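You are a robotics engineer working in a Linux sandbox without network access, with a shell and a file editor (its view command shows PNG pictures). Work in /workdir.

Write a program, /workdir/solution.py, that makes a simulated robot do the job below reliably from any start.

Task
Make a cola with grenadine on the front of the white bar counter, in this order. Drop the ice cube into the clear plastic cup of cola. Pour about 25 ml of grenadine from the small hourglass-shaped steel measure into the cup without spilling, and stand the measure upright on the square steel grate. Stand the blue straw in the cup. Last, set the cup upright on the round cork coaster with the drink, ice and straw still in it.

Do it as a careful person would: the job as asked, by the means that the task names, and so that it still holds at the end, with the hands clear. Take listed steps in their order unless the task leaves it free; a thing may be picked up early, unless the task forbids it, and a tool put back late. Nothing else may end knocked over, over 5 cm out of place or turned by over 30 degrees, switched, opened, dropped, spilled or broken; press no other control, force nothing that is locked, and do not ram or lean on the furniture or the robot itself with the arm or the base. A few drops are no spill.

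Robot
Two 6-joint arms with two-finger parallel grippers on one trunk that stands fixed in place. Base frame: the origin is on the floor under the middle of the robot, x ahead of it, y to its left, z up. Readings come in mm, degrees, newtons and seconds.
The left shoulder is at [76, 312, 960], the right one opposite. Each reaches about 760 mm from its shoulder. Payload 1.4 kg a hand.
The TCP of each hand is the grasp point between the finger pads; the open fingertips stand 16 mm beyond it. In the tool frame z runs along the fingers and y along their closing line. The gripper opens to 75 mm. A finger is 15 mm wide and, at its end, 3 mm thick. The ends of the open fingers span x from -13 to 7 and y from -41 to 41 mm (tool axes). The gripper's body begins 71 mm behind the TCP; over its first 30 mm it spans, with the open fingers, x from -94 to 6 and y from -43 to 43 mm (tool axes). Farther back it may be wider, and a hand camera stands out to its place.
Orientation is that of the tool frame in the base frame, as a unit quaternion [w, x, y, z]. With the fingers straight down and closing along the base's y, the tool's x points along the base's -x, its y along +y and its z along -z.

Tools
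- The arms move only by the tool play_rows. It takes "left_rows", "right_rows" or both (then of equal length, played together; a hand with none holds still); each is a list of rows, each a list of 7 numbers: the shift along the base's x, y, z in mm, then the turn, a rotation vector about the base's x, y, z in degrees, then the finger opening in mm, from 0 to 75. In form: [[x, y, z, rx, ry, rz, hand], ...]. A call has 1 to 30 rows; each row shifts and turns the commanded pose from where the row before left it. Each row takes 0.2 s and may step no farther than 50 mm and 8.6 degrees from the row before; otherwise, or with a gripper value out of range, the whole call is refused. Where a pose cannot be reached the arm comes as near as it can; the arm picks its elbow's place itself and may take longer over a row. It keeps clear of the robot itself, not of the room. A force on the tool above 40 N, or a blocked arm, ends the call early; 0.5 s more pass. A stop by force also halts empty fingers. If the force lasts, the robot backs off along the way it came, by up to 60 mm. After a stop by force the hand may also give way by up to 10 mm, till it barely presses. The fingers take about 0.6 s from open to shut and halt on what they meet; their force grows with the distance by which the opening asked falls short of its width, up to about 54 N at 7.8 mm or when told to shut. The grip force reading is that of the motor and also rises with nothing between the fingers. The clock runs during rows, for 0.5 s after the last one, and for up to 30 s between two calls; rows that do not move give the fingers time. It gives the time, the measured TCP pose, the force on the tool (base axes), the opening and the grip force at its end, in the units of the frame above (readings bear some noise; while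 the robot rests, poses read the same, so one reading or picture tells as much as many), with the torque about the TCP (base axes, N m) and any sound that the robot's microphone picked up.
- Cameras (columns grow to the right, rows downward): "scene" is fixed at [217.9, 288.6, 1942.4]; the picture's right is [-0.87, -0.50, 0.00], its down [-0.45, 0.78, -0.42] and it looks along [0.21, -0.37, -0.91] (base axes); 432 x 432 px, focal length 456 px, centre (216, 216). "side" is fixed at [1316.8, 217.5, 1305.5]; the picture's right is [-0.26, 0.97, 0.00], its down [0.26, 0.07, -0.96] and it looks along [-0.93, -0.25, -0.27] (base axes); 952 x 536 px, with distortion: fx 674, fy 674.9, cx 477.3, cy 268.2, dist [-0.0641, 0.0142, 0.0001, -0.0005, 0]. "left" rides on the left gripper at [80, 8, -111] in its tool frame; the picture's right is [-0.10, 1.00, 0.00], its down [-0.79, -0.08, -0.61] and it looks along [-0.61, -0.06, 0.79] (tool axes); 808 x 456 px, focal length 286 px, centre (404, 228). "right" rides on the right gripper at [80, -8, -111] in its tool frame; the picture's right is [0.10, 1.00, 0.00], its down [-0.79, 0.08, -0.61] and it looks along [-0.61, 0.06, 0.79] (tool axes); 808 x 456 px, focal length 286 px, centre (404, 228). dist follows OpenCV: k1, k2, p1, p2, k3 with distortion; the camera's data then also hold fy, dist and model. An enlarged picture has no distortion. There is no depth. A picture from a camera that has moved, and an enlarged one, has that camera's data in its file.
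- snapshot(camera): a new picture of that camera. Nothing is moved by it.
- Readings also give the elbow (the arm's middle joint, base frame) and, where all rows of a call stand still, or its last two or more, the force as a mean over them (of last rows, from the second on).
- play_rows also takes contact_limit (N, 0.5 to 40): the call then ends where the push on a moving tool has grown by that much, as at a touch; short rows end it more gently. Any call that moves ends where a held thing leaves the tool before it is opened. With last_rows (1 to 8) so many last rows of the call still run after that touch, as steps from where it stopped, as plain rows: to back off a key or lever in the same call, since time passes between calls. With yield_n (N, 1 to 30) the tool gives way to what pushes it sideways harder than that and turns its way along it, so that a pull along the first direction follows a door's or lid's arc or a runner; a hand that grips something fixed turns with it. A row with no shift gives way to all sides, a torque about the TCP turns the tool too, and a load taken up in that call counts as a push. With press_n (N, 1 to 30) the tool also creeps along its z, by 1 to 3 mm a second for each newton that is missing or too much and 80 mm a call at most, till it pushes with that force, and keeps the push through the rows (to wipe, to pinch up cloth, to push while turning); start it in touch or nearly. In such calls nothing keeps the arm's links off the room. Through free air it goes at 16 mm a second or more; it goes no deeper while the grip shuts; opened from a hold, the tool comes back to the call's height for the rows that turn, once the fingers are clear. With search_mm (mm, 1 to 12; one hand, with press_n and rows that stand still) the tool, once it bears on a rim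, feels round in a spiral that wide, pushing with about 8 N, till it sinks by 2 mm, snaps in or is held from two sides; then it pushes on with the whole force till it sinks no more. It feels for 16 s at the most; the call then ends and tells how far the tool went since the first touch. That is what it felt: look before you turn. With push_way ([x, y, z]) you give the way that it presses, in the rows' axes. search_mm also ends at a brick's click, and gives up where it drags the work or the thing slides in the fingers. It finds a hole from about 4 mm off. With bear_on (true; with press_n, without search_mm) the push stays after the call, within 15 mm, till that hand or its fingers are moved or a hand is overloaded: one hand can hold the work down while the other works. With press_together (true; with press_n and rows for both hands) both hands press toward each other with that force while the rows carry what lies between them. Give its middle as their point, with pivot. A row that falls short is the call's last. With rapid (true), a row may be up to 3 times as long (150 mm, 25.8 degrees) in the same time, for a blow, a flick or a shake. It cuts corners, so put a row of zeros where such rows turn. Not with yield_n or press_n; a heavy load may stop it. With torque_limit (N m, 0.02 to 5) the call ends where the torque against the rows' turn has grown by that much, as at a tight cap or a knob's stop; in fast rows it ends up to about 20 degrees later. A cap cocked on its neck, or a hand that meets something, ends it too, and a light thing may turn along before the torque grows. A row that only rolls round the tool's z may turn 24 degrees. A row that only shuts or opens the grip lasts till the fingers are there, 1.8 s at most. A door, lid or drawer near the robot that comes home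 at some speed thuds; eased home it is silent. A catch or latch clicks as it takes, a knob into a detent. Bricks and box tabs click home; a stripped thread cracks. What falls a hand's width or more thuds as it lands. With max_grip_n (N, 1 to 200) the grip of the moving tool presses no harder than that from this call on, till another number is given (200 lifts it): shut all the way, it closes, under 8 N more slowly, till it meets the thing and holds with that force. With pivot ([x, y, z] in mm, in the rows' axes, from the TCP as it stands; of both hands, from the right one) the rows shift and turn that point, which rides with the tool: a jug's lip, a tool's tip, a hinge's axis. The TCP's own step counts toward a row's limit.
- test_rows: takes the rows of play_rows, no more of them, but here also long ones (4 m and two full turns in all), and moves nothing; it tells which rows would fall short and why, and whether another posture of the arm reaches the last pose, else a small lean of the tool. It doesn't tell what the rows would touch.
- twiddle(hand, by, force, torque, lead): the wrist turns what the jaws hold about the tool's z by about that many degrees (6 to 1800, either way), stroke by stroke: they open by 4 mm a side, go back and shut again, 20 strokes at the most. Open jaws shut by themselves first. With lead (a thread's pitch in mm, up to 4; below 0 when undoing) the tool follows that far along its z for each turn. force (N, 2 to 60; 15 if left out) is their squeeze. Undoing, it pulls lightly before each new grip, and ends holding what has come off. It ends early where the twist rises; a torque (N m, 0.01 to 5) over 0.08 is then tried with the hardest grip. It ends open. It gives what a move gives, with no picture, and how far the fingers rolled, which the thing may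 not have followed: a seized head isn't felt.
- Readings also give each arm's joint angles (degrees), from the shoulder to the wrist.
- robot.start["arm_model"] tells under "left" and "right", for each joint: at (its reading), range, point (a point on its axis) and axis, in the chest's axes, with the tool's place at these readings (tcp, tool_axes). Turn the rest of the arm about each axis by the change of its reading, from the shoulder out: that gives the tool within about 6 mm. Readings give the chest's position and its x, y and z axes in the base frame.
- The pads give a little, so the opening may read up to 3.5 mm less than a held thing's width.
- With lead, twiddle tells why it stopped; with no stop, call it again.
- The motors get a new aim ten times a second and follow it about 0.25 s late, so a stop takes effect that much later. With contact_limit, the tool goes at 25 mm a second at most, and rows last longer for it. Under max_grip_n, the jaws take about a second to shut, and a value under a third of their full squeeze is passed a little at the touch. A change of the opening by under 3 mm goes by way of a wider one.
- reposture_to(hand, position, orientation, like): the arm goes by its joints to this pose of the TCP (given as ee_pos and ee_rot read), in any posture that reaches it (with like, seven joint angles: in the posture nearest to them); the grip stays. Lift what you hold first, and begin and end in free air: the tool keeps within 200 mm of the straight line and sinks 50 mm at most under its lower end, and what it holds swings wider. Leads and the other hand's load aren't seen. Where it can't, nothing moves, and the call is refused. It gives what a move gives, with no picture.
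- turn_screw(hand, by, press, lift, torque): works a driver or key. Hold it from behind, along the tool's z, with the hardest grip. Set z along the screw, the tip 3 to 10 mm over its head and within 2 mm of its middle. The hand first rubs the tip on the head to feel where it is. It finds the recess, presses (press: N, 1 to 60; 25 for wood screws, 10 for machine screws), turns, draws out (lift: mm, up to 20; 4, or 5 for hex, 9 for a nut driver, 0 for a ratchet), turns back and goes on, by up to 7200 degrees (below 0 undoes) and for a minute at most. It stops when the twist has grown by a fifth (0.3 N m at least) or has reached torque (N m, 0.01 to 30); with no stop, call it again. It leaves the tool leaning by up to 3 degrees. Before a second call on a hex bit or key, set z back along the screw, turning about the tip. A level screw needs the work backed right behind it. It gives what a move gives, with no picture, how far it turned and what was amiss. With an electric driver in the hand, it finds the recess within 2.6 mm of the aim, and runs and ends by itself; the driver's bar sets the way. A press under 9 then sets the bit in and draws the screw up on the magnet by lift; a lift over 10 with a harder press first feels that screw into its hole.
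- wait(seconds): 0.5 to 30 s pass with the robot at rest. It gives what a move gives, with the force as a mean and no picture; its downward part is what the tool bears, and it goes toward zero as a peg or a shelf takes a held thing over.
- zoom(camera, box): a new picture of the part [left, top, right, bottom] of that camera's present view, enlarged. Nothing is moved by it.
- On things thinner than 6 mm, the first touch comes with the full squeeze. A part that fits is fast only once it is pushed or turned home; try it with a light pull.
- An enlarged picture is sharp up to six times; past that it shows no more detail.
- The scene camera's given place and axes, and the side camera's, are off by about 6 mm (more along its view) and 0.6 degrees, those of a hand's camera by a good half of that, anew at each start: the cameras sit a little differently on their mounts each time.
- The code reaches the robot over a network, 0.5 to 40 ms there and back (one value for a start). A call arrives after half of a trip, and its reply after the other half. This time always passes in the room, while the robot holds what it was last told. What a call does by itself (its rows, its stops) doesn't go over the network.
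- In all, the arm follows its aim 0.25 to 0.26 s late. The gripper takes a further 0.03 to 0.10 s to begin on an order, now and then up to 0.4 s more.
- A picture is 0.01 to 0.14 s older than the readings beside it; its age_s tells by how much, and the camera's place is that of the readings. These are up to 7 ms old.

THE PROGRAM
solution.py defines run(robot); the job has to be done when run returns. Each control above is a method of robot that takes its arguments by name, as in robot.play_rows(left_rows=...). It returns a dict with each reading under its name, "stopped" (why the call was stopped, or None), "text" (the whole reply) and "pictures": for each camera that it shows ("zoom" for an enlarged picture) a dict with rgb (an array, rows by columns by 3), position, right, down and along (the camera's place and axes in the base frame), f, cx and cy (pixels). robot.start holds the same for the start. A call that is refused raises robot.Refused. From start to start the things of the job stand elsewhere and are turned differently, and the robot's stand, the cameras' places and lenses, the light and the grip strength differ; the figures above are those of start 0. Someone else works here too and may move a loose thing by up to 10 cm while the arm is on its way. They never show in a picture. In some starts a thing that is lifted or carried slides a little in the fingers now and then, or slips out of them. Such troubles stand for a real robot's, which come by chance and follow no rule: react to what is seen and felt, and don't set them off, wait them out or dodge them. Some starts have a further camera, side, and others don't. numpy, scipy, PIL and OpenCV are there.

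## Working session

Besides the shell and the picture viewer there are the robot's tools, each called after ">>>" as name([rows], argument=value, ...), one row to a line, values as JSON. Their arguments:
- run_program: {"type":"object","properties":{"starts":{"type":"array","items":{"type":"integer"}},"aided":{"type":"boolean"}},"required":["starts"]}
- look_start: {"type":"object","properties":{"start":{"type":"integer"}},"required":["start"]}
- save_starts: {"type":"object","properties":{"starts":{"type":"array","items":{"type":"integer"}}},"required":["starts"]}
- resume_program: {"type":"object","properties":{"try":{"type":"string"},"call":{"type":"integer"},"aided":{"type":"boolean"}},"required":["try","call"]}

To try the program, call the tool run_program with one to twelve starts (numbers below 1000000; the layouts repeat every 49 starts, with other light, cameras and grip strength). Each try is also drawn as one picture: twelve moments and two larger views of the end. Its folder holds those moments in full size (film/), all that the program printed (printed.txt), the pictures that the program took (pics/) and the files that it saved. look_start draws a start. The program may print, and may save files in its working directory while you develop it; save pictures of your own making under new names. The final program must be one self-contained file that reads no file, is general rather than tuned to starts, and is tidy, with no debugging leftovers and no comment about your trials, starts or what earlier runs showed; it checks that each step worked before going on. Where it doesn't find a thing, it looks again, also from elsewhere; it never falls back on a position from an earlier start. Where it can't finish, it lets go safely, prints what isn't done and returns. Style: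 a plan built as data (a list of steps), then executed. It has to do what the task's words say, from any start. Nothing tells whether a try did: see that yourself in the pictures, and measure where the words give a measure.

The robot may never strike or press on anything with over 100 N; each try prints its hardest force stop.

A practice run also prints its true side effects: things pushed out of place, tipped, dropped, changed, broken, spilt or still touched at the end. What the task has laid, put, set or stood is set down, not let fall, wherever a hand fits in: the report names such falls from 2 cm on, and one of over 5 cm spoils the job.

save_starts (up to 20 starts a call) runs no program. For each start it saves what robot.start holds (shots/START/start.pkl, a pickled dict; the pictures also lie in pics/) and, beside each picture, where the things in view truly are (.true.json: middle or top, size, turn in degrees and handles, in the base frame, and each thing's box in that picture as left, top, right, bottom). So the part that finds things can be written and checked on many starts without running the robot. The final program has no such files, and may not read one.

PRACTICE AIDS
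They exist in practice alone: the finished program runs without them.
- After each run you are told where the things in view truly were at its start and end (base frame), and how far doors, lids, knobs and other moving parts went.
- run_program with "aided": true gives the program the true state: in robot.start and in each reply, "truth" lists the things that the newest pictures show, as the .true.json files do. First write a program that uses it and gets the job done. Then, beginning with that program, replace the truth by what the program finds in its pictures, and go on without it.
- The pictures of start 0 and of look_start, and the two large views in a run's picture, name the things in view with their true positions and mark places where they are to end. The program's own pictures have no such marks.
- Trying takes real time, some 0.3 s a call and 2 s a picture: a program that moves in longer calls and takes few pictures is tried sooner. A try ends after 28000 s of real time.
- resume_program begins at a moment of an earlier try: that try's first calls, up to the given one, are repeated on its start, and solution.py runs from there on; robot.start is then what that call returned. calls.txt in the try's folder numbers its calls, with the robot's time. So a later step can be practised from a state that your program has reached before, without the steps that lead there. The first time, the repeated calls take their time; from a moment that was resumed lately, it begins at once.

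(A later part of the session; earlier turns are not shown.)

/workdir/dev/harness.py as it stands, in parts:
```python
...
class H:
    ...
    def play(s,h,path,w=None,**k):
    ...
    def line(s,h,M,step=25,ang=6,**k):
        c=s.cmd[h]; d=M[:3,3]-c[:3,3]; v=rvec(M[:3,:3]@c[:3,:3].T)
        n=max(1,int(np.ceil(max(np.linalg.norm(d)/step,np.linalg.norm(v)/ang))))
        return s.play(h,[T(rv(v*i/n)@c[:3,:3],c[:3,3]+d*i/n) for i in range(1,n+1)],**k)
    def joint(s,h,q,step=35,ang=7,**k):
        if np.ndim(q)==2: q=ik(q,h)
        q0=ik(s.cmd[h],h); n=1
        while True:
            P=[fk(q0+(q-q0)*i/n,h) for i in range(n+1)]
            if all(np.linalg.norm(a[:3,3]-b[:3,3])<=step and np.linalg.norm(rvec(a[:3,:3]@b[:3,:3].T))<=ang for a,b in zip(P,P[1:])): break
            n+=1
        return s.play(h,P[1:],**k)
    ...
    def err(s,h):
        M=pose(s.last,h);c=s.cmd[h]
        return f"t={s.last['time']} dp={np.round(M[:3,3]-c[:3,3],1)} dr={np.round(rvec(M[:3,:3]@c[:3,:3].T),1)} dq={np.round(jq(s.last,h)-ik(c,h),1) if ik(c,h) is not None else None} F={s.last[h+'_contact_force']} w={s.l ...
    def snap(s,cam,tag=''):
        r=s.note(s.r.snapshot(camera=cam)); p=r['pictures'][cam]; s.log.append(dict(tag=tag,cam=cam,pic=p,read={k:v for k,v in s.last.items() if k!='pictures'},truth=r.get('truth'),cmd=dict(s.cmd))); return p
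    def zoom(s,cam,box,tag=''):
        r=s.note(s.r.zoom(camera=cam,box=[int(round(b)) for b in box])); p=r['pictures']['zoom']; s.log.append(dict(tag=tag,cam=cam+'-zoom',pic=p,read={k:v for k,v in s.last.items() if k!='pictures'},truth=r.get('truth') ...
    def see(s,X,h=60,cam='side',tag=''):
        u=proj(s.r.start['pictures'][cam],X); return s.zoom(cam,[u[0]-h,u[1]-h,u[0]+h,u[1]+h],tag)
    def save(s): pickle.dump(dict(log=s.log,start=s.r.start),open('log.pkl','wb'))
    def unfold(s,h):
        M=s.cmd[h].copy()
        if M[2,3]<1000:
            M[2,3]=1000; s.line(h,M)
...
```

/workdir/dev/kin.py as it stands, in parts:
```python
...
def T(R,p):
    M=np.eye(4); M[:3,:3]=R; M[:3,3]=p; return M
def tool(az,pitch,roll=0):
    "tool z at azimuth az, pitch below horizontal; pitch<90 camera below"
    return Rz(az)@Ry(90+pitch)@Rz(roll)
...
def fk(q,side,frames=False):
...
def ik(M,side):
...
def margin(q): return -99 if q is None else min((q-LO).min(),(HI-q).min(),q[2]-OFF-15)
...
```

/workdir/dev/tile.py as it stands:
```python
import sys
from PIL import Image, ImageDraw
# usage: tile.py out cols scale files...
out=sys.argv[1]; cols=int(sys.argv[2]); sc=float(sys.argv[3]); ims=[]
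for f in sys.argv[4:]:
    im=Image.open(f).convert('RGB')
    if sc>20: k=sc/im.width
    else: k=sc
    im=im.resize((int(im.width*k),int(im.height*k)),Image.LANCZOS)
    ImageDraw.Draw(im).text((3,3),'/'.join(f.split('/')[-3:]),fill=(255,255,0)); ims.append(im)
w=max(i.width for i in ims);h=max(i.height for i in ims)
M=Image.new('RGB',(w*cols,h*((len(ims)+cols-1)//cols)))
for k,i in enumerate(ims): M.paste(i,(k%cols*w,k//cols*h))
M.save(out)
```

>>> run_program(starts=[0], aided=true)

```text
start 0: the program ran to its end; ended at 35 s after 35 calls; force stops 0; side effects: none; picture: runs/006_start0/film.png
truly, at the start (base frame, mm): ice cube middle [529.0, 188.0, 912.0], turned 29.0 degrees; clear plastic cup middle [457.0, 13.0, 941.0], turned 21.0 degrees; spirit measure middle [645.0, -232.0, 944.0], turned -151.0 degrees; drip tray grate middle [459.0, -427.0, 907.0], turned -10.0 degrees; paper straw middle [430.0, 270.0, 904.0], turned -90.0 degrees; cup lane top [457.0, 13.0, 904.0], turned 21.0 degrees; coaster middle [419.0, -133.0, 903.0], turned -37.0 degrees
truly, at the end (base frame, mm): ice cube middle [529.0, 188.0, 912.0], turned 29.0 degrees; clear plastic cup middle [457.0, 13.0, 941.0], turned 21.0 degrees; spirit measure middle [645.0, -232.0, 944.0], turned -151.0 degrees; drip tray grate middle [459.0, -427.0, 907.0], turned -10.0 degrees; paper straw middle [430.0, 270.0, 904.0], turned -90.0 degrees; cup lane top [457.0, 13.0, 904.0], turned 21.0 degrees; coaster middle [419.0, -133.0, 903.0], turned -37.0 degrees
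] F=[3.0, -2.9, 1.5] w=75.0 gf=0.1
[ 16.48862115  12.6381      88.23673709  79.12516291  90.
 -65.51137885]
t=6.8 dp=[-4.2 -0.3  0.7] dr=[-0.6  0.2  0.5] dq=[-0.1 -0.7  0.7  0.1 -0.6  0.4] F=[-7.2, 1.9, -2.8] w=75.1 gf=0.0
t=8.0 dp=[-3.9 -0.3  0.5] dr=[-0.6  0.2  0.4] dq=[-0.1 -0.7  0.7  0.1 -0.6  0.3] F=[-4.1, 1.8, -1.7] w=75.1 gf=0.1
[ 7.07393844 18.75066452 80.39063676 80.85869872 90.         15.07393844]
t=11.3 dp=[-0.4 -1.6  0.4] dr=[-0.1 -0.1 -0.3] dq=[ 0.2 -0.3  0.1 -0.1 -0.1 -0.1] F=[3.9, -0.7, 1.3] w=75.1 gf=0.1
t=12.4 dp=[-0.5 -1.6  0.3] dr=[-0.1 -0.1 -0.3] dq=[ 0.2 -0.3  0.1 -0.1 -0.1 -0.1] F=[-0.6, -0.1, 0.1] w=75.1 gf=0.1
[ 7.07393844 18.75066452 80.39063676 80.85869872 90.         15.07393844]
t=14.0 dp=[-0.5 -1.7  0.4] dr=[-0.1 -0.1 -0.2] dq=[ 0.2 -0.3  0.1 -0.1 -0.1  0. ] F=[-1.4, -0.5, -0.3] w=0.1 gf=42.2
t=15.1 dp=[-0.5 -1.7  0.4] dr=[-0.1 -0.1 -0.2] dq=[ 0.2 -0.3  0.1 -0.1 -0.1  0. ] F=[-2.1, -0.8, -1.1] w=0.1 gf=41.8
[ 33.9292319   23.19080831  81.17532683 -14.36613514  78.9292319
  90.        ]
t=20.0 dp=[1.7 1.9 2.5] dr=[0.2 0.1 0.3] dq=[-0.2 -0.1 -0.7  0.9  0.2 -0.1] F=[-3.2, 1.3, 0.6] w=75.1 gf=0.1
[ 3.95135728e+01  2.24455127e+01  7.21900911e+01 -4.63560386e+00
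  8.45135728e+01  1.21637070e-15]
t=23.2 dp=[ 3.3 -1.2 -9.5] dr=[0.4 0.8 0. ] dq=[-0.1  0.8  0.3 -0.2 -0.1  0.2] F=[3.6, -2.5, 0.7] w=75.1 gf=0.1
t=27.3 dp=[ 1.8 -1.8  8.7] dr=[ 0.3 -0.9 -0.7] dq=[ 0.1 -0.2 -0.8  0.1 -0.6 -0.4] F=[2.5, 1.3, 2.3] w=75.1 gf=0.1
  ! stopped in row 15 (left hand): the force on the tool changed by as much as was asked; the commanded pose now lies on the row's line, as far along as the tool got ["stopped in row 15 (left hand): the force on the tool changed by as much as was asked; the commanded pose now lies on the row's line, as far along as the tool got"]
t=30.8 dp=[0. 0. 0.] dr=[0. 0. 0.] dq=[ 0.   0.1 -0.1  0.1 -0.2 -0. ] F=[-3.1, -0.7, -0.4] w=75.1 gf=0.0 [690.5, 409.8, 976.6]
t=33.1 dp=[-1.5  0.7  2.5] dr=[-0.1  0.4  0.2] dq=[-0.   0.2 -1.3  1.5  0.1  0.1] F=[-2.2, -0.5, -0.5] w=75.1 gf=0.0
  ! stopped in row 3 (left hand): the force on the tool changed by as much as was asked; the commanded pose now lies on the row's line, as far along as the tool got ["stopped in row 3 (left hand): the force on the tool changed by as much as was asked; the commanded pose now lies on the row's line, as far along as the tool got"]
t=34.2 dp=[0. 0. 0.] dr=[0. 0. 0.] dq=[ 0.1 -0.1  0.2 -0.2  0.1 -0.1] F=[-11.8, -1.9, -3.7] w=75.1 gf=0.1 [689.2, 410.6, 1034.7]
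```

```bash
cd /workdir; P=runs/006_start0/pics; ls $P/*.png runs/006_start0; python3 dev/tile.py dev/a.png 3 640 $P/0[0-9][1-9]_*.png $P/0[1-9]0_*.png
```

```text
runs/006_start0/pics/000_left.png
runs/006_start0/pics/000_right.png
runs/006_start0/pics/000_scene.png
runs/006_start0/pics/000_side.png
runs/006_start0/pics/006_zoom.png
runs/006_start0/pics/007_left.png
runs/006_start0/pics/011_zoom.png
runs/006_start0/pics/012_left.png
runs/006_start0/pics/015_zoom.png
runs/006_start0/pics/016_left.png
runs/006_start0/pics/020_zoom.png
runs/006_start0/pics/021_zoom.png
runs/006_start0/pics/022_left.png
runs/006_start0/pics/024_zoom.png
runs/006_start0/pics/025_zoom.png
runs/006_start0/pics/026_left.png
runs/006_start0/pics/029_left.png
runs/006_start0/pics/031_zoom.png
runs/006_start0/pics/032_left.png
runs/006_start0/pics/036_left.png
runs/006_start0/pics/038_zoom.png
runs/006_start0/pics/039_left.png

runs/006_start0:
calls.txt
film
film.png
log.pkl
pics
printed.txt
solution.py
```

View /workdir/dev/a.png

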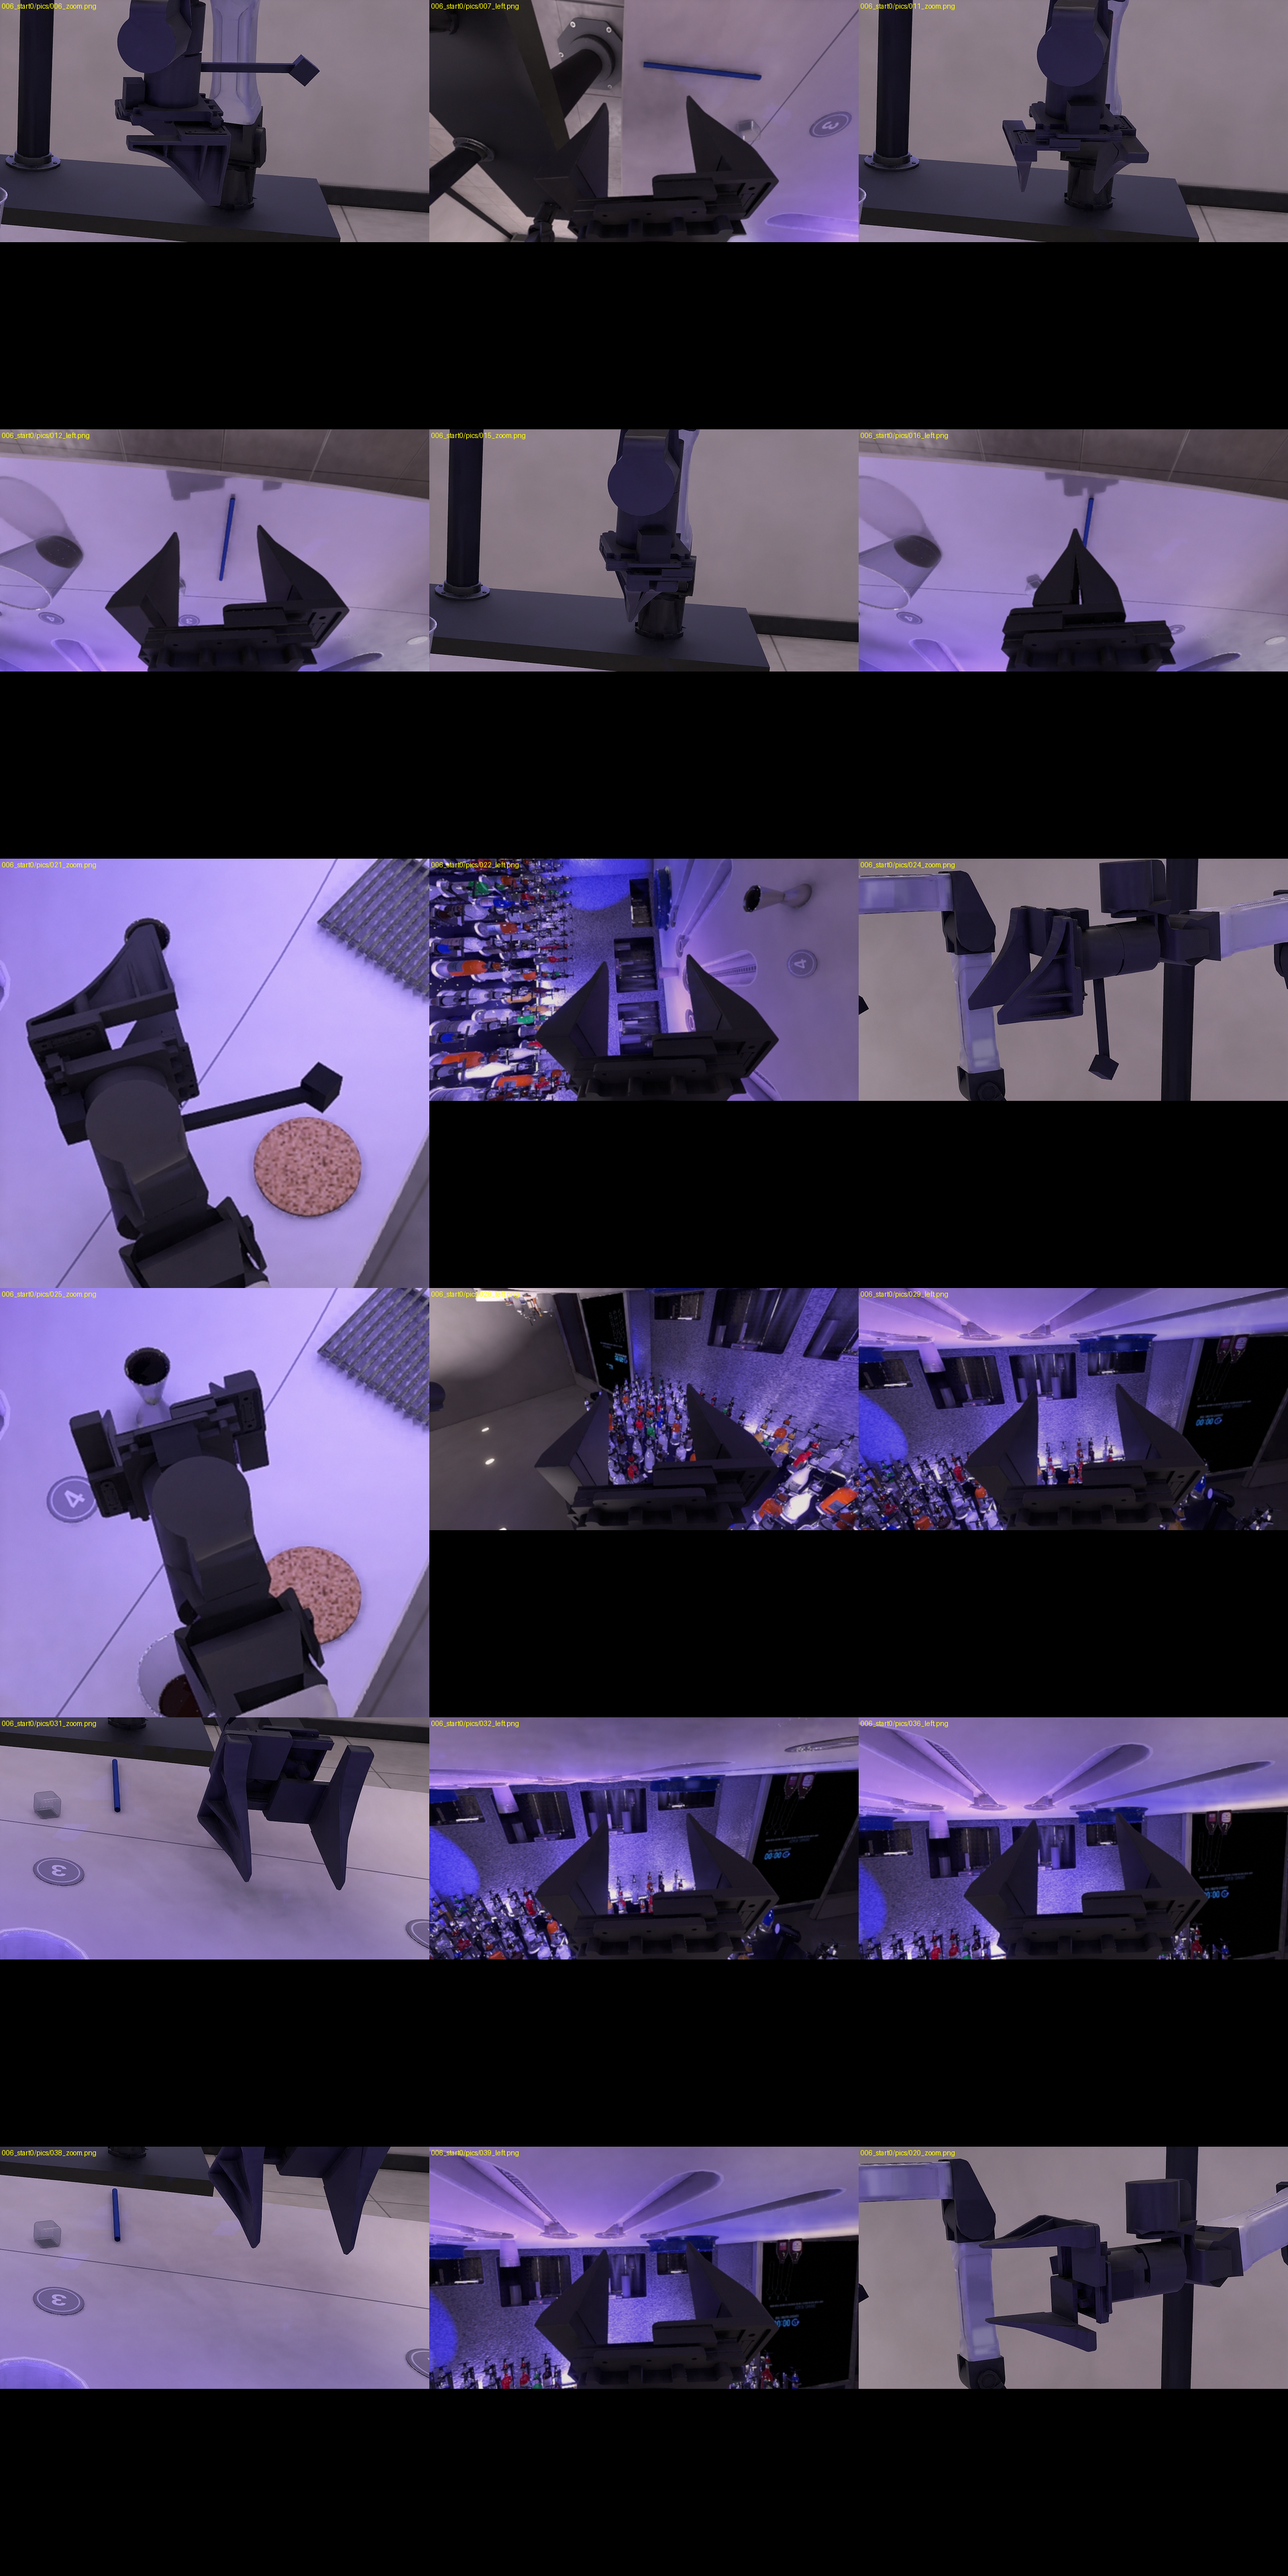

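```bash
cd /workdir; cat > dev/e2.py <<'E'
def run(robot):
    s=H(robot); rng=np.random.default_rng(1)
    park=np.array([-60,-10,100,45,90,0.])
    for h in ('left','right'):
        s.unfold(h); s.joint(h,park)
    s.snap('scene','full')
    for i in range(3):
        for j in range(3): s.zoom('scene',[144*i,144*j,144*i+144,144*j+144],'tile')
    for n in ['ice cube','clear plastic cup','spirit measure','drip tray grate','paper straw','coaster']:
        s.see(s.truth[n]['centre'],36 if 'gra' not in n and 'stra' not in n else 54,'scene',n)
    for h in ('left','right'):
        sg=1 if h=='left' else -1
        k=0
        while k<22:
            p=np.array([rng.uniform(380,680),sg*rng.uniform(-100,400),rng.uniform(1030,1120)])
            az=np.degrees(np.arctan2(p[1]-300*sg,p[0]-60))+rng.uniform(-60,60)
            M=T(tool(az,rng.uniform(20,90),rng.uniform(-120,120)),p); q=ik(M,h)
            if margin(q)<4: continue
            view=M[:3,:3]@[-.61,0,.79]
            if view[2]>-.45: continue
            c=M[:3,:3]@[80,0,-111]+p; hit=c+view*(900-c[2])/view[2]
            if not(430<hit[0]<800 and abs(hit[1])<450): continue
            q0=ik(s.cmd[h],h); ok=True
            for t in np.linspace(0,1,15):
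                F=fk(q0+(q-q0)*t,h)
                P=np.array([[0,40,16],[0,-40,16],[100,0,-125],[-94,70,-71],[-94,-70,-71]])@F[:3,:3].T+F[:3,3]
                if P[:,2].min()<1015: ok=False
            if not ok: continue
            s.joint(h,q); s.play(h,[M]*2); s.snap(h,'cal'); k+=1
        s.joint(h,park)
    h='left'
    if abs(s.truth['ice cube']['centre'][0]-529)<2:
        M=T(tool(10,15),[690,411,1030]); s.joint(h,M)
        for z in range(990,935,-6):
            M=M.copy(); M[2,3]=z; s.line(h,M,step=6); print(z,s.err(h))
        s.see(M[:3,3]+[-60,0,0],110); s.snap(h)
    s.save()
E
cat dev/kin.py dev/harness.py dev/e2.py > solution.py
```

```text
(no output)
```

>>> run_program(starts=[0,1,7,8], aided=true)

```text
start 0: the program crashed; ended at 229 s after 166 calls; force stops 0; side effects: none; picture: runs/007_start0/film.png
truly, at the start (base frame, mm): ice cube middle [529.0, 188.0, 912.0], turned 29.0 degrees; clear plastic cup middle [457.0, 13.0, 941.0], turned 21.0 degrees; spirit measure middle [645.0, -232.0, 944.0], turned -151.0 degrees; drip tray grate middle [459.0, -427.0, 907.0], turned -10.0 degrees; paper straw middle [430.0, 270.0, 904.0], turned -90.0 degrees; cup lane top [457.0, 13.0, 904.0], turned 21.0 degrees; coaster middle [419.0, -133.0, 903.0], turned -37.0 degrees
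truly, at the end (base frame, mm): ice cube middle [529.0, 188.0, 912.0], turned 29.0 degrees; clear plastic cup middle [457.0, 13.0, 941.0], turned 21.0 degrees; spirit measure middle [645.0, -232.0, 944.0], turned -151.0 degrees; drip tray grate middle [459.0, -427.0, 907.0], turned -10.0 degrees; paper straw middle [430.0, 270.0, 904.0], turned -90.0 degrees; cup lane top [457.0, 13.0, 904.0], turned 21.0 degrees; coaster middle [419.0, -133.0, 903.0], turned -37.0 degrees
990 t=222.6 dp=[ 0.2  1.7 10.5] dr=[ 0.1 -0.6  0.1] dq=[-0.1 -0.7 -0.8  0.9 -0.   0.1] F=[0.0, 0.6, 3.1] w=75.1 gf=0.1
984 t=223.3 dp=[ 0.4  1.2 10.8] dr=[ 0.1 -0.6  0.1] dq=[-0.1 -0.7 -0.8  0.8 -0.   0.1] F=[0.3, -0.1, 1.6] w=75.1 gf=0.1
978 t=224.0 dp=[0.  0.4 9.9] dr=[-0.  -0.5  0.1] dq=[-0.1 -0.8 -0.6  0.9 -0.   0.1] F=[0.7, 0.1, 0.8] w=75.1 gf=0.1
972 t=224.8 dp=[-0.1  0.8 10.6] dr=[ 0.1 -0.6  0.1] dq=[-0.1 -0.9 -0.5  0.8 -0.   0.1] F=[0.5, 0.8, 1.6] w=75.1 gf=0.1
966 t=225.5 dp=[ 0.   0.3 10.2] dr=[ 0.1 -0.6  0.1] dq=[-0.  -0.9 -0.4  0.7 -0.   0.1] F=[-0.4, 0.2, 1.7] w=75.1 gf=0.0
960 t=226.2 dp=[ 0.7  0.5 16. ] dr=[ 0.1 -1.2  0.1] dq=[-0.  -1.3 -0.7  0.8 -0.   0.1] F=[0.2, 0.2, 2.7] w=75.1 gf=0.0
954 t=226.9 dp=[ 1.4  0.3 23. ] dr=[ 0.2 -1.7  0.1] dq=[-0.  -1.8 -1.1  1.1 -0.   0.1] F=[2.9, 2.3, 7.0] w=75.1 gf=0.1
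948 t=227.7 dp=[ 1.5  0.8 28.3] dr=[ 0.2 -1.7  0.1] dq=[-0.1 -2.2 -1.5  2.1 -0.  -0. ] F=[-2.8, 0.2, 7.9] w=75.1 gf=0.1
942 t=228.4 dp=[ 1.6  1.  34.4] dr=[ 0.3 -1.8  0.1] dq=[-0.1 -2.8 -1.8  2.8 -0.1 -0. ] F=[-0.2, 0.3, 11.3] w=75.1 gf=0.1
936 t=229.1 dp=[ 1.8  0.9 41.6] dr=[ 0.4 -2.5 -0. ] dq=[-0.1 -3.5 -1.9  2.9 -0.2 -0. ] F=[-0.4, -0.3, 12.6] w=75.1 gf=0.0
Traceback (most recent call last):
  File "solution.py", line 128, in run
    s.see(M[:3,3]+[-60,0,0],110); s.snap(h)
    ~~~~~^^^^^^^^^^^^^^^^^^^^^^^
  File "solution.py", line 84, in see
    u=proj(s.r.start['pictures'][cam],X); return s.zoom(cam,[u[0]-h,u[1]-h,u[0]+h,u[1]+h],tag)
                                                 ~~~~~~^^^^^^^^^^^^^^^^^^^^^^^^^^^^^^^^^^^^^^^
  File "solution.py", line 82, in zoom
    r=s.note(s.r.zoom(camera=cam,box=[int(round(b)) for b in box])); p=r['pictures']['zoom']; s.log.append(dict(tag=tag,cam=cam+'-zoom',pic=p,read={k:v for k,v in s.last.items() if k!='pictures'},truth=r.get('truth'),cmd=dict(s.cmd))); return p
             ~~~~~~~~^^^^^^^^^^^^^^^^^^^^^^^^^^^^^^^^^^^^^^^^^^^^^
Refused: 561 is not a number from 0 to 536

start 1: the program crashed; ended at 10 s after 19 calls; force stops 0; side effects: none; picture: runs/007_start1/film.png
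truly, at the start (base frame, mm): ice cube middle [661.0, 227.0, 912.0], turned -36.0 degrees; clear plastic cup middle [653.0, 101.0, 941.0], turned -35.0 degrees; spirit measure middle [657.0, -92.0, 944.0], turned -30.0 degrees; drip tray grate middle [523.0, -269.0, 907.0], turned -94.0 degrees; paper straw middle [530.0, 370.0, 904.0], turned -90.0 degrees; cup lane top [653.0, 101.0, 904.0], turned -35.0 degrees; coaster middle [519.0, -1.0, 903.0], turned 91.0 degrees
truly, at the end (base frame, mm): ice cube middle [661.0, 227.0, 912.0], turned -36.0 degrees; clear plastic cup middle [653.0, 101.0, 941.0], turned -35.0 degrees; spirit measure middle [657.0, -92.0, 944.0], turned -30.0 degrees; drip tray grate middle [523.0, -269.0, 907.0], turned -94.0 degrees; paper straw middle [530.0, 370.0, 904.0], turned -90.0 degrees; cup lane top [653.0, 101.0, 904.0], turned -35.0 degrees; coaster middle [519.0, -1.0, 903.0], turned 91.0 degrees
Traceback (most recent call last):
  File "solution.py", line 102, in run
    s.see(s.truth[n]['centre'],36 if 'gra' not in n and 'stra' not in n else 54,'scene',n)
    ~~~~~^^^^^^^^^^^^^^^^^^^^^^^^^^^^^^^^^^^^^^^^^^^^^^^^^^^^^^^^^^^^^^^^^^^^^^^^^^^^^^^^^
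  File "solution.py", line 84, in see
    u=proj(s.r.start['pictures'][cam],X); return s.zoom(cam,[u[0]-h,u[1]-h,u[0]+h,u[1]+h],tag)
                                                 ~~~~~~^^^^^^^^^^^^^^^^^^^^^^^^^^^^^^^^^^^^^^^
  File "solution.py", line 82, in zoom
    r=s.note(s.r.zoom(camera=cam,box=[int(round(b)) for b in box])); p=r['pictures']['zoom']; s.log.append(dict(tag=tag,cam=cam+'-zoom',pic=p,read={k:v for k,v in s.last.items() if k!='pictures'},truth=r.get('truth'),cmd=dict(s.cmd))); return p
             ~~~~~~~~^^^^^^^^^^^^^^^^^^^^^^^^^^^^^^^^^^^^^^^^^^^^^
Refused: 438 is not a number from 0 to 432

start 7: the program ran to its end; ended at 218 s after 154 calls; force stops 0; side effects: none; picture: runs/007_start7/film.png
truly, at the start (base frame, mm): ice cube middle [613.0, 181.0, 912.0], turned -135.0 degrees; clear plastic cup middle [590.0, -22.0, 941.0], turned -71.0 degrees; spirit measure middle [686.0, -172.0, 944.0], turned -163.0 degrees; drip tray grate middle [494.0, -305.0, 907.0], turned -85.0 degrees; paper straw middle [430.0, 270.0, 904.0], turned -90.0 degrees; cup lane top [590.0, -22.0, 904.0], turned -71.0 degrees; coaster middle [467.0, -119.0, 903.0], turned 92.0 degrees
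truly, at the end (base frame, mm): ice cube middle [613.0, 181.0, 912.0], turned -135.0 degrees; clear plastic cup middle [590.0, -22.0, 941.0], turned -71.0 degrees; spirit measure middle [686.0, -172.0, 944.0], turned -163.0 degrees; drip tray grate middle [494.0, -305.0, 907.0], turned -85.0 degrees; paper straw middle [430.0, 270.0, 904.0], turned -90.0 degrees; cup lane top [590.0, -22.0, 904.0], turned -71.0 degrees; coaster middle [467.0, -119.0, 903.0], turned 92.0 degrees

start 8: the program ran to its end; ended at 215 s after 155 calls; force stops 0; side effects: none; picture: runs/007_start8/film.png
truly, at the start (base frame, mm): ice cube middle [573.0, -48.0, 912.0], turned -80.0 degrees; clear plastic cup middle [562.0, -135.0, 941.0], turned -134.0 degrees; spirit measure middle [522.0, -245.0, 944.0], turned -79.0 degrees; drip tray grate middle [648.0, -382.0, 907.0], turned -8.0 degrees; paper straw middle [430.0, 220.0, 904.0], turned -90.0 degrees; cup lane top [562.0, -135.0, 904.0], turned -134.0 degrees; coaster middle [394.0, -223.0, 903.0], turned 58.0 degrees
truly, at the end (base frame, mm): ice cube middle [573.0, -48.0, 912.0], turned -80.0 degrees; clear plastic cup middle [562.0, -135.0, 941.0], turned -134.0 degrees; spirit measure middle [522.0, -245.0, 944.0], turned -79.0 degrees; drip tray grate middle [648.0, -382.0, 907.0], turned -8.0 degrees; paper straw middle [430.0, 220.0, 904.0], turned -90.0 degrees; cup lane top [562.0, -135.0, 904.0], turned -134.0 degrees; coaster middle [394.0, -223.0, 903.0], turned 58.0 degrees
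```

```bash
cd /workdir; ls runs; cat runs/007_start0/printed.txt
```

```text
004_start0
005_start0
006_start0
007_start0
007_start1
007_start7
007_start8
990 t=222.6 dp=[ 0.2  1.7 10.5] dr=[ 0.1 -0.6  0.1] dq=[-0.1 -0.7 -0.8  0.9 -0.   0.1] F=[0.0, 0.6, 3.1] w=75.1 gf=0.1
984 t=223.3 dp=[ 0.4  1.2 10.8] dr=[ 0.1 -0.6  0.1] dq=[-0.1 -0.7 -0.8  0.8 -0.   0.1] F=[0.3, -0.1, 1.6] w=75.1 gf=0.1
978 t=224.0 dp=[0.  0.4 9.9] dr=[-0.  -0.5  0.1] dq=[-0.1 -0.8 -0.6  0.9 -0.   0.1] F=[0.7, 0.1, 0.8] w=75.1 gf=0.1
972 t=224.8 dp=[-0.1  0.8 10.6] dr=[ 0.1 -0.6  0.1] dq=[-0.1 -0.9 -0.5  0.8 -0.   0.1] F=[0.5, 0.8, 1.6] w=75.1 gf=0.1
966 t=225.5 dp=[ 0.   0.3 10.2] dr=[ 0.1 -0.6  0.1] dq=[-0.  -0.9 -0.4  0.7 -0.   0.1] F=[-0.4, 0.2, 1.7] w=75.1 gf=0.0
960 t=226.2 dp=[ 0.7  0.5 16. ] dr=[ 0.1 -1.2  0.1] dq=[-0.  -1.3 -0.7  0.8 -0.   0.1] F=[0.2, 0.2, 2.7] w=75.1 gf=0.0
954 t=226.9 dp=[ 1.4  0.3 23. ] dr=[ 0.2 -1.7  0.1] dq=[-0.  -1.8 -1.1  1.1 -0.   0.1] F=[2.9, 2.3, 7.0] w=75.1 gf=0.1
948 t=227.7 dp=[ 1.5  0.8 28.3] dr=[ 0.2 -1.7  0.1] dq=[-0.1 -2.2 -1.5  2.1 -0.  -0. ] F=[-2.8, 0.2, 7.9] w=75.1 gf=0.1
942 t=228.4 dp=[ 1.6  1.  34.4] dr=[ 0.3 -1.8  0.1] dq=[-0.1 -2.8 -1.8  2.8 -0.1 -0. ] F=[-0.2, 0.3, 11.3] w=75.1 gf=0.1
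936 t=229.1 dp=[ 1.8  0.9 41.6] dr=[ 0.4 -2.5 -0. ] dq=[-0.1 -3.5 -1.9  2.9 -0.2 -0. ] F=[-0.4, -0.3, 12.6] w=75.1 gf=0.0
Traceback (most recent call last):
  File "solution.py", line 128, in run
    s.see(M[:3,3]+[-60,0,0],110); s.snap(h)
    ~~~~~^^^^^^^^^^^^^^^^^^^^^^^
  File "solution.py", line 84, in see
    u=proj(s.r.start['pictures'][cam],X); return s.zoom(cam,[u[0]-h,u[1]-h,u[0]+h,u[1]+h],tag)
                                                 ~~~~~~^^^^^^^^^^^^^^^^^^^^^^^^^^^^^^^^^^^^^^^
  File "solution.py", line 82, in zoom
    r=s.note(s.r.zoom(camera=cam,box=[int(round(b)) for b in box])); p=r['pictures']['zoom']; s.log.append(dict(tag=tag,cam=cam+'-zoom',pic=p,read={k:v for k,v in s.last.items() if k!='pictures'},truth=r.get('truth'),cmd=dict(s.cmd))); return p
             ~~~~~~~~^^^^^^^^^^^^^^^^^^^^^^^^^^^^^^^^^^^^^^^^^^^^^
Refused: 561 is not a number from 0 to 536
```

```bash
cd /workdir; python3 - <<'E'
import re
s=open('dev/harness.py').read()
s=s.replace("u=proj(s.r.start['pictures'][cam],X); return","p=s.r.start['pictures'][cam]; u=np.clip(proj(p,X),h,np.array(p['rgb'].shape[1::-1])-h); return")
open('dev/harness.py','w').write(s)
E
cat > dev/vis.py <<'E'
import numpy as np, cv2, pickle
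from kin import *
class V:
    def __init__(s,p):
        s.rgb=p['rgb']; s.f=p['f']; s.c=np.array([p['cx'],p['cy']])-0.5
        R=Rot.from_matrix(np.array([p['right'],p['down'],p['along']]).T).as_matrix()
        s.M=T(R,p['position'])
    def proj(s,X,M=None):
        M=s.M if M is None else M
        d=(np.asarray(X,float)-M[:3,3])@M[:3,:3]
        return s.c+s.f*d[...,:2]/np.where(d[...,2:]>1,d[...,2:],np.nan)
    def hit(s,uv,z,M=None):
        M=s.M if M is None else M
        uv=np.asarray(uv,float); d=np.concatenate([(uv-s.c)/s.f,np.ones(uv.shape[:-1]+(1,))],-1)@M[:3,:3].T
        return M[:3,3]+d*((z-M[2,3])/d[...,2:])
X0,X1,Y0,Y1=250,1050,-750,750
def grid(z,res=1.):
    x,y=np.meshgrid(np.arange(X0,X1,res),np.arange(Y0,Y1,res),indexing='ij'); return np.dstack([x,y,np.full_like(x,z)])
def warp(v,G,M=None,img=None):
    uv=np.nan_to_num(v.proj(G,M),nan=-99).astype(np.float32); img=v.rgb if img is None else img
    ok=(uv[...,0]>=-.5)&(uv[...,1]>=-.5)&(uv[...,0]<=img.shape[1]-.5)&(uv[...,1]<=img.shape[0]-.5)
    return cv2.remap(img,uv[...,0],uv[...,1],cv2.INTER_LINEAR,borderMode=cv2.BORDER_REPLICATE),ok
def mosaic(log):
    t=[l['pic'] for l in log if l['tag']=='tile']; n=int(round(len(t)**.5))
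    p=dict(t[0]); p['rgb']=np.hstack([np.vstack([t[i*n+j]['rgb'] for j in range(n)]) for i in range(n)]); return V(p)
E
cat > dev/t3.py <<'E'
from vis import *
d=pickle.load(open('../runs/007_start7/log.pkl','rb')); log=d['log']
m=mosaic(log); G=grid(900); A,ok=warp(m,G); A[~ok]=0
out=[A]
cal=[l for l in log if l['tag']=='cal']
for l in cal[:10:2]:
    v=V(l['pic']); B,o=warp(v,G); C=A.copy(); C[o]=(A[o]*.5+B[o]*.5); out.append(C)
M=np.vstack([np.hstack(out[i:i+2]) for i in (0,2,4)])
cv2.imwrite('a.png',cv2.resize(M,None,fx=.55,fy=.55,interpolation=cv2.INTER_AREA)[...,::-1])
E
cd dev; python3 t3.py
```

```text
(no output)
```

View /workdir/dev/a.png

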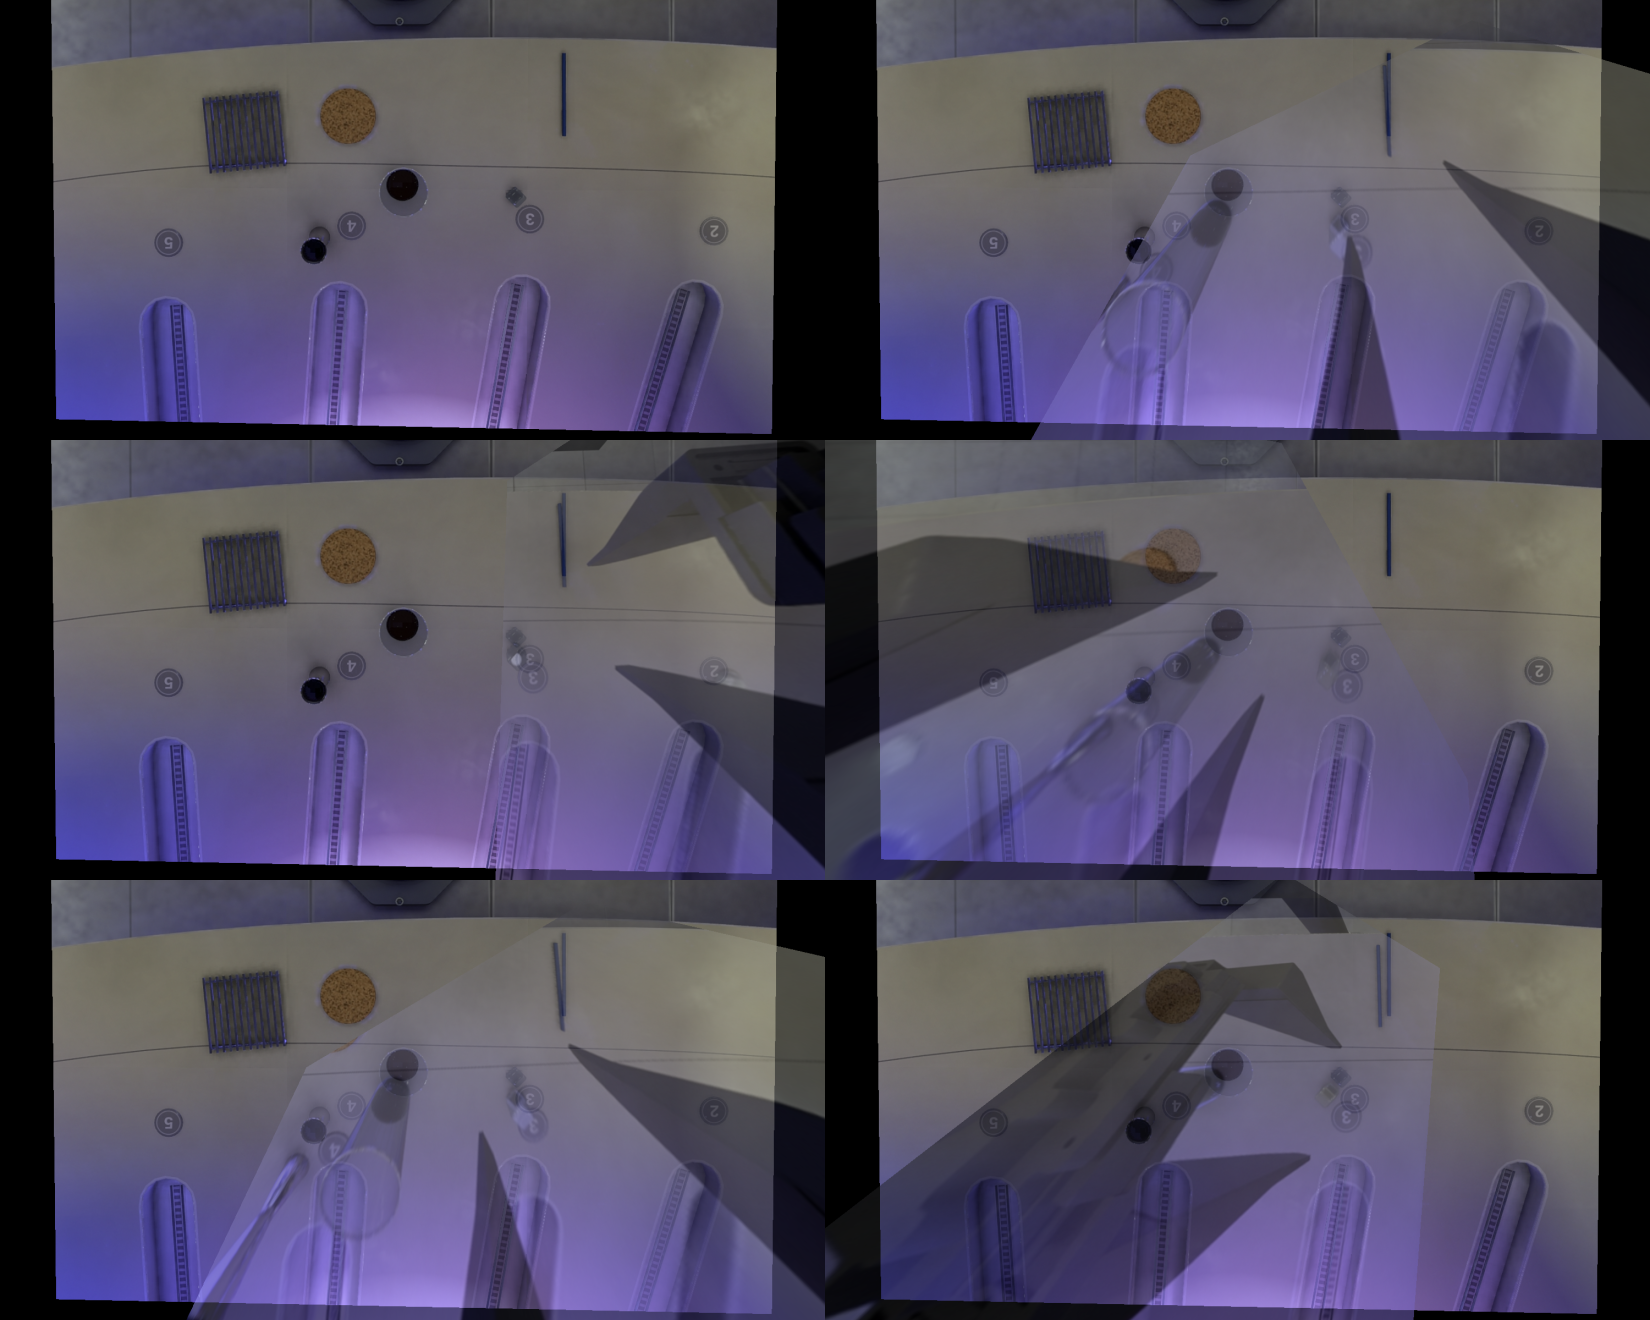

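```bash
cd /workdir/dev; cat > t4.py <<'E'
from vis import *
d=pickle.load(open('../runs/007_start7/log.pkl','rb')); log=d['log']
cal=[l for l in log if l['tag']=='cal']
out=[]
for h in ('left','right'):
    S=np.array([l['pic']['rgb'].max(2) for l in cal if l['cam']==h]).astype(np.float32)
    out.append(np.clip(np.percentile(S,90,axis=0)*2.5,0,255).astype(np.uint8))
im=cv2.cvtColor(np.hstack(out),cv2.COLOR_GRAY2BGR)
for x in range(0,808,50):
    for o in (0,808): cv2.putText(im,str(x),(x+o,12),0,.35,(0,0,255)); cv2.line(im,(x+o,14),(x+o,456),(0,120,255),1)
for y in range(0,456,50): cv2.putText(im,str(y),(0,y+10),0,.35,(0,0,255)); cv2.line(im,(0,y),(1616,y),(0,120,255),1)
cv2.imwrite('a.png',im)
E
python3 t4.py
```

```text
(no output)
```

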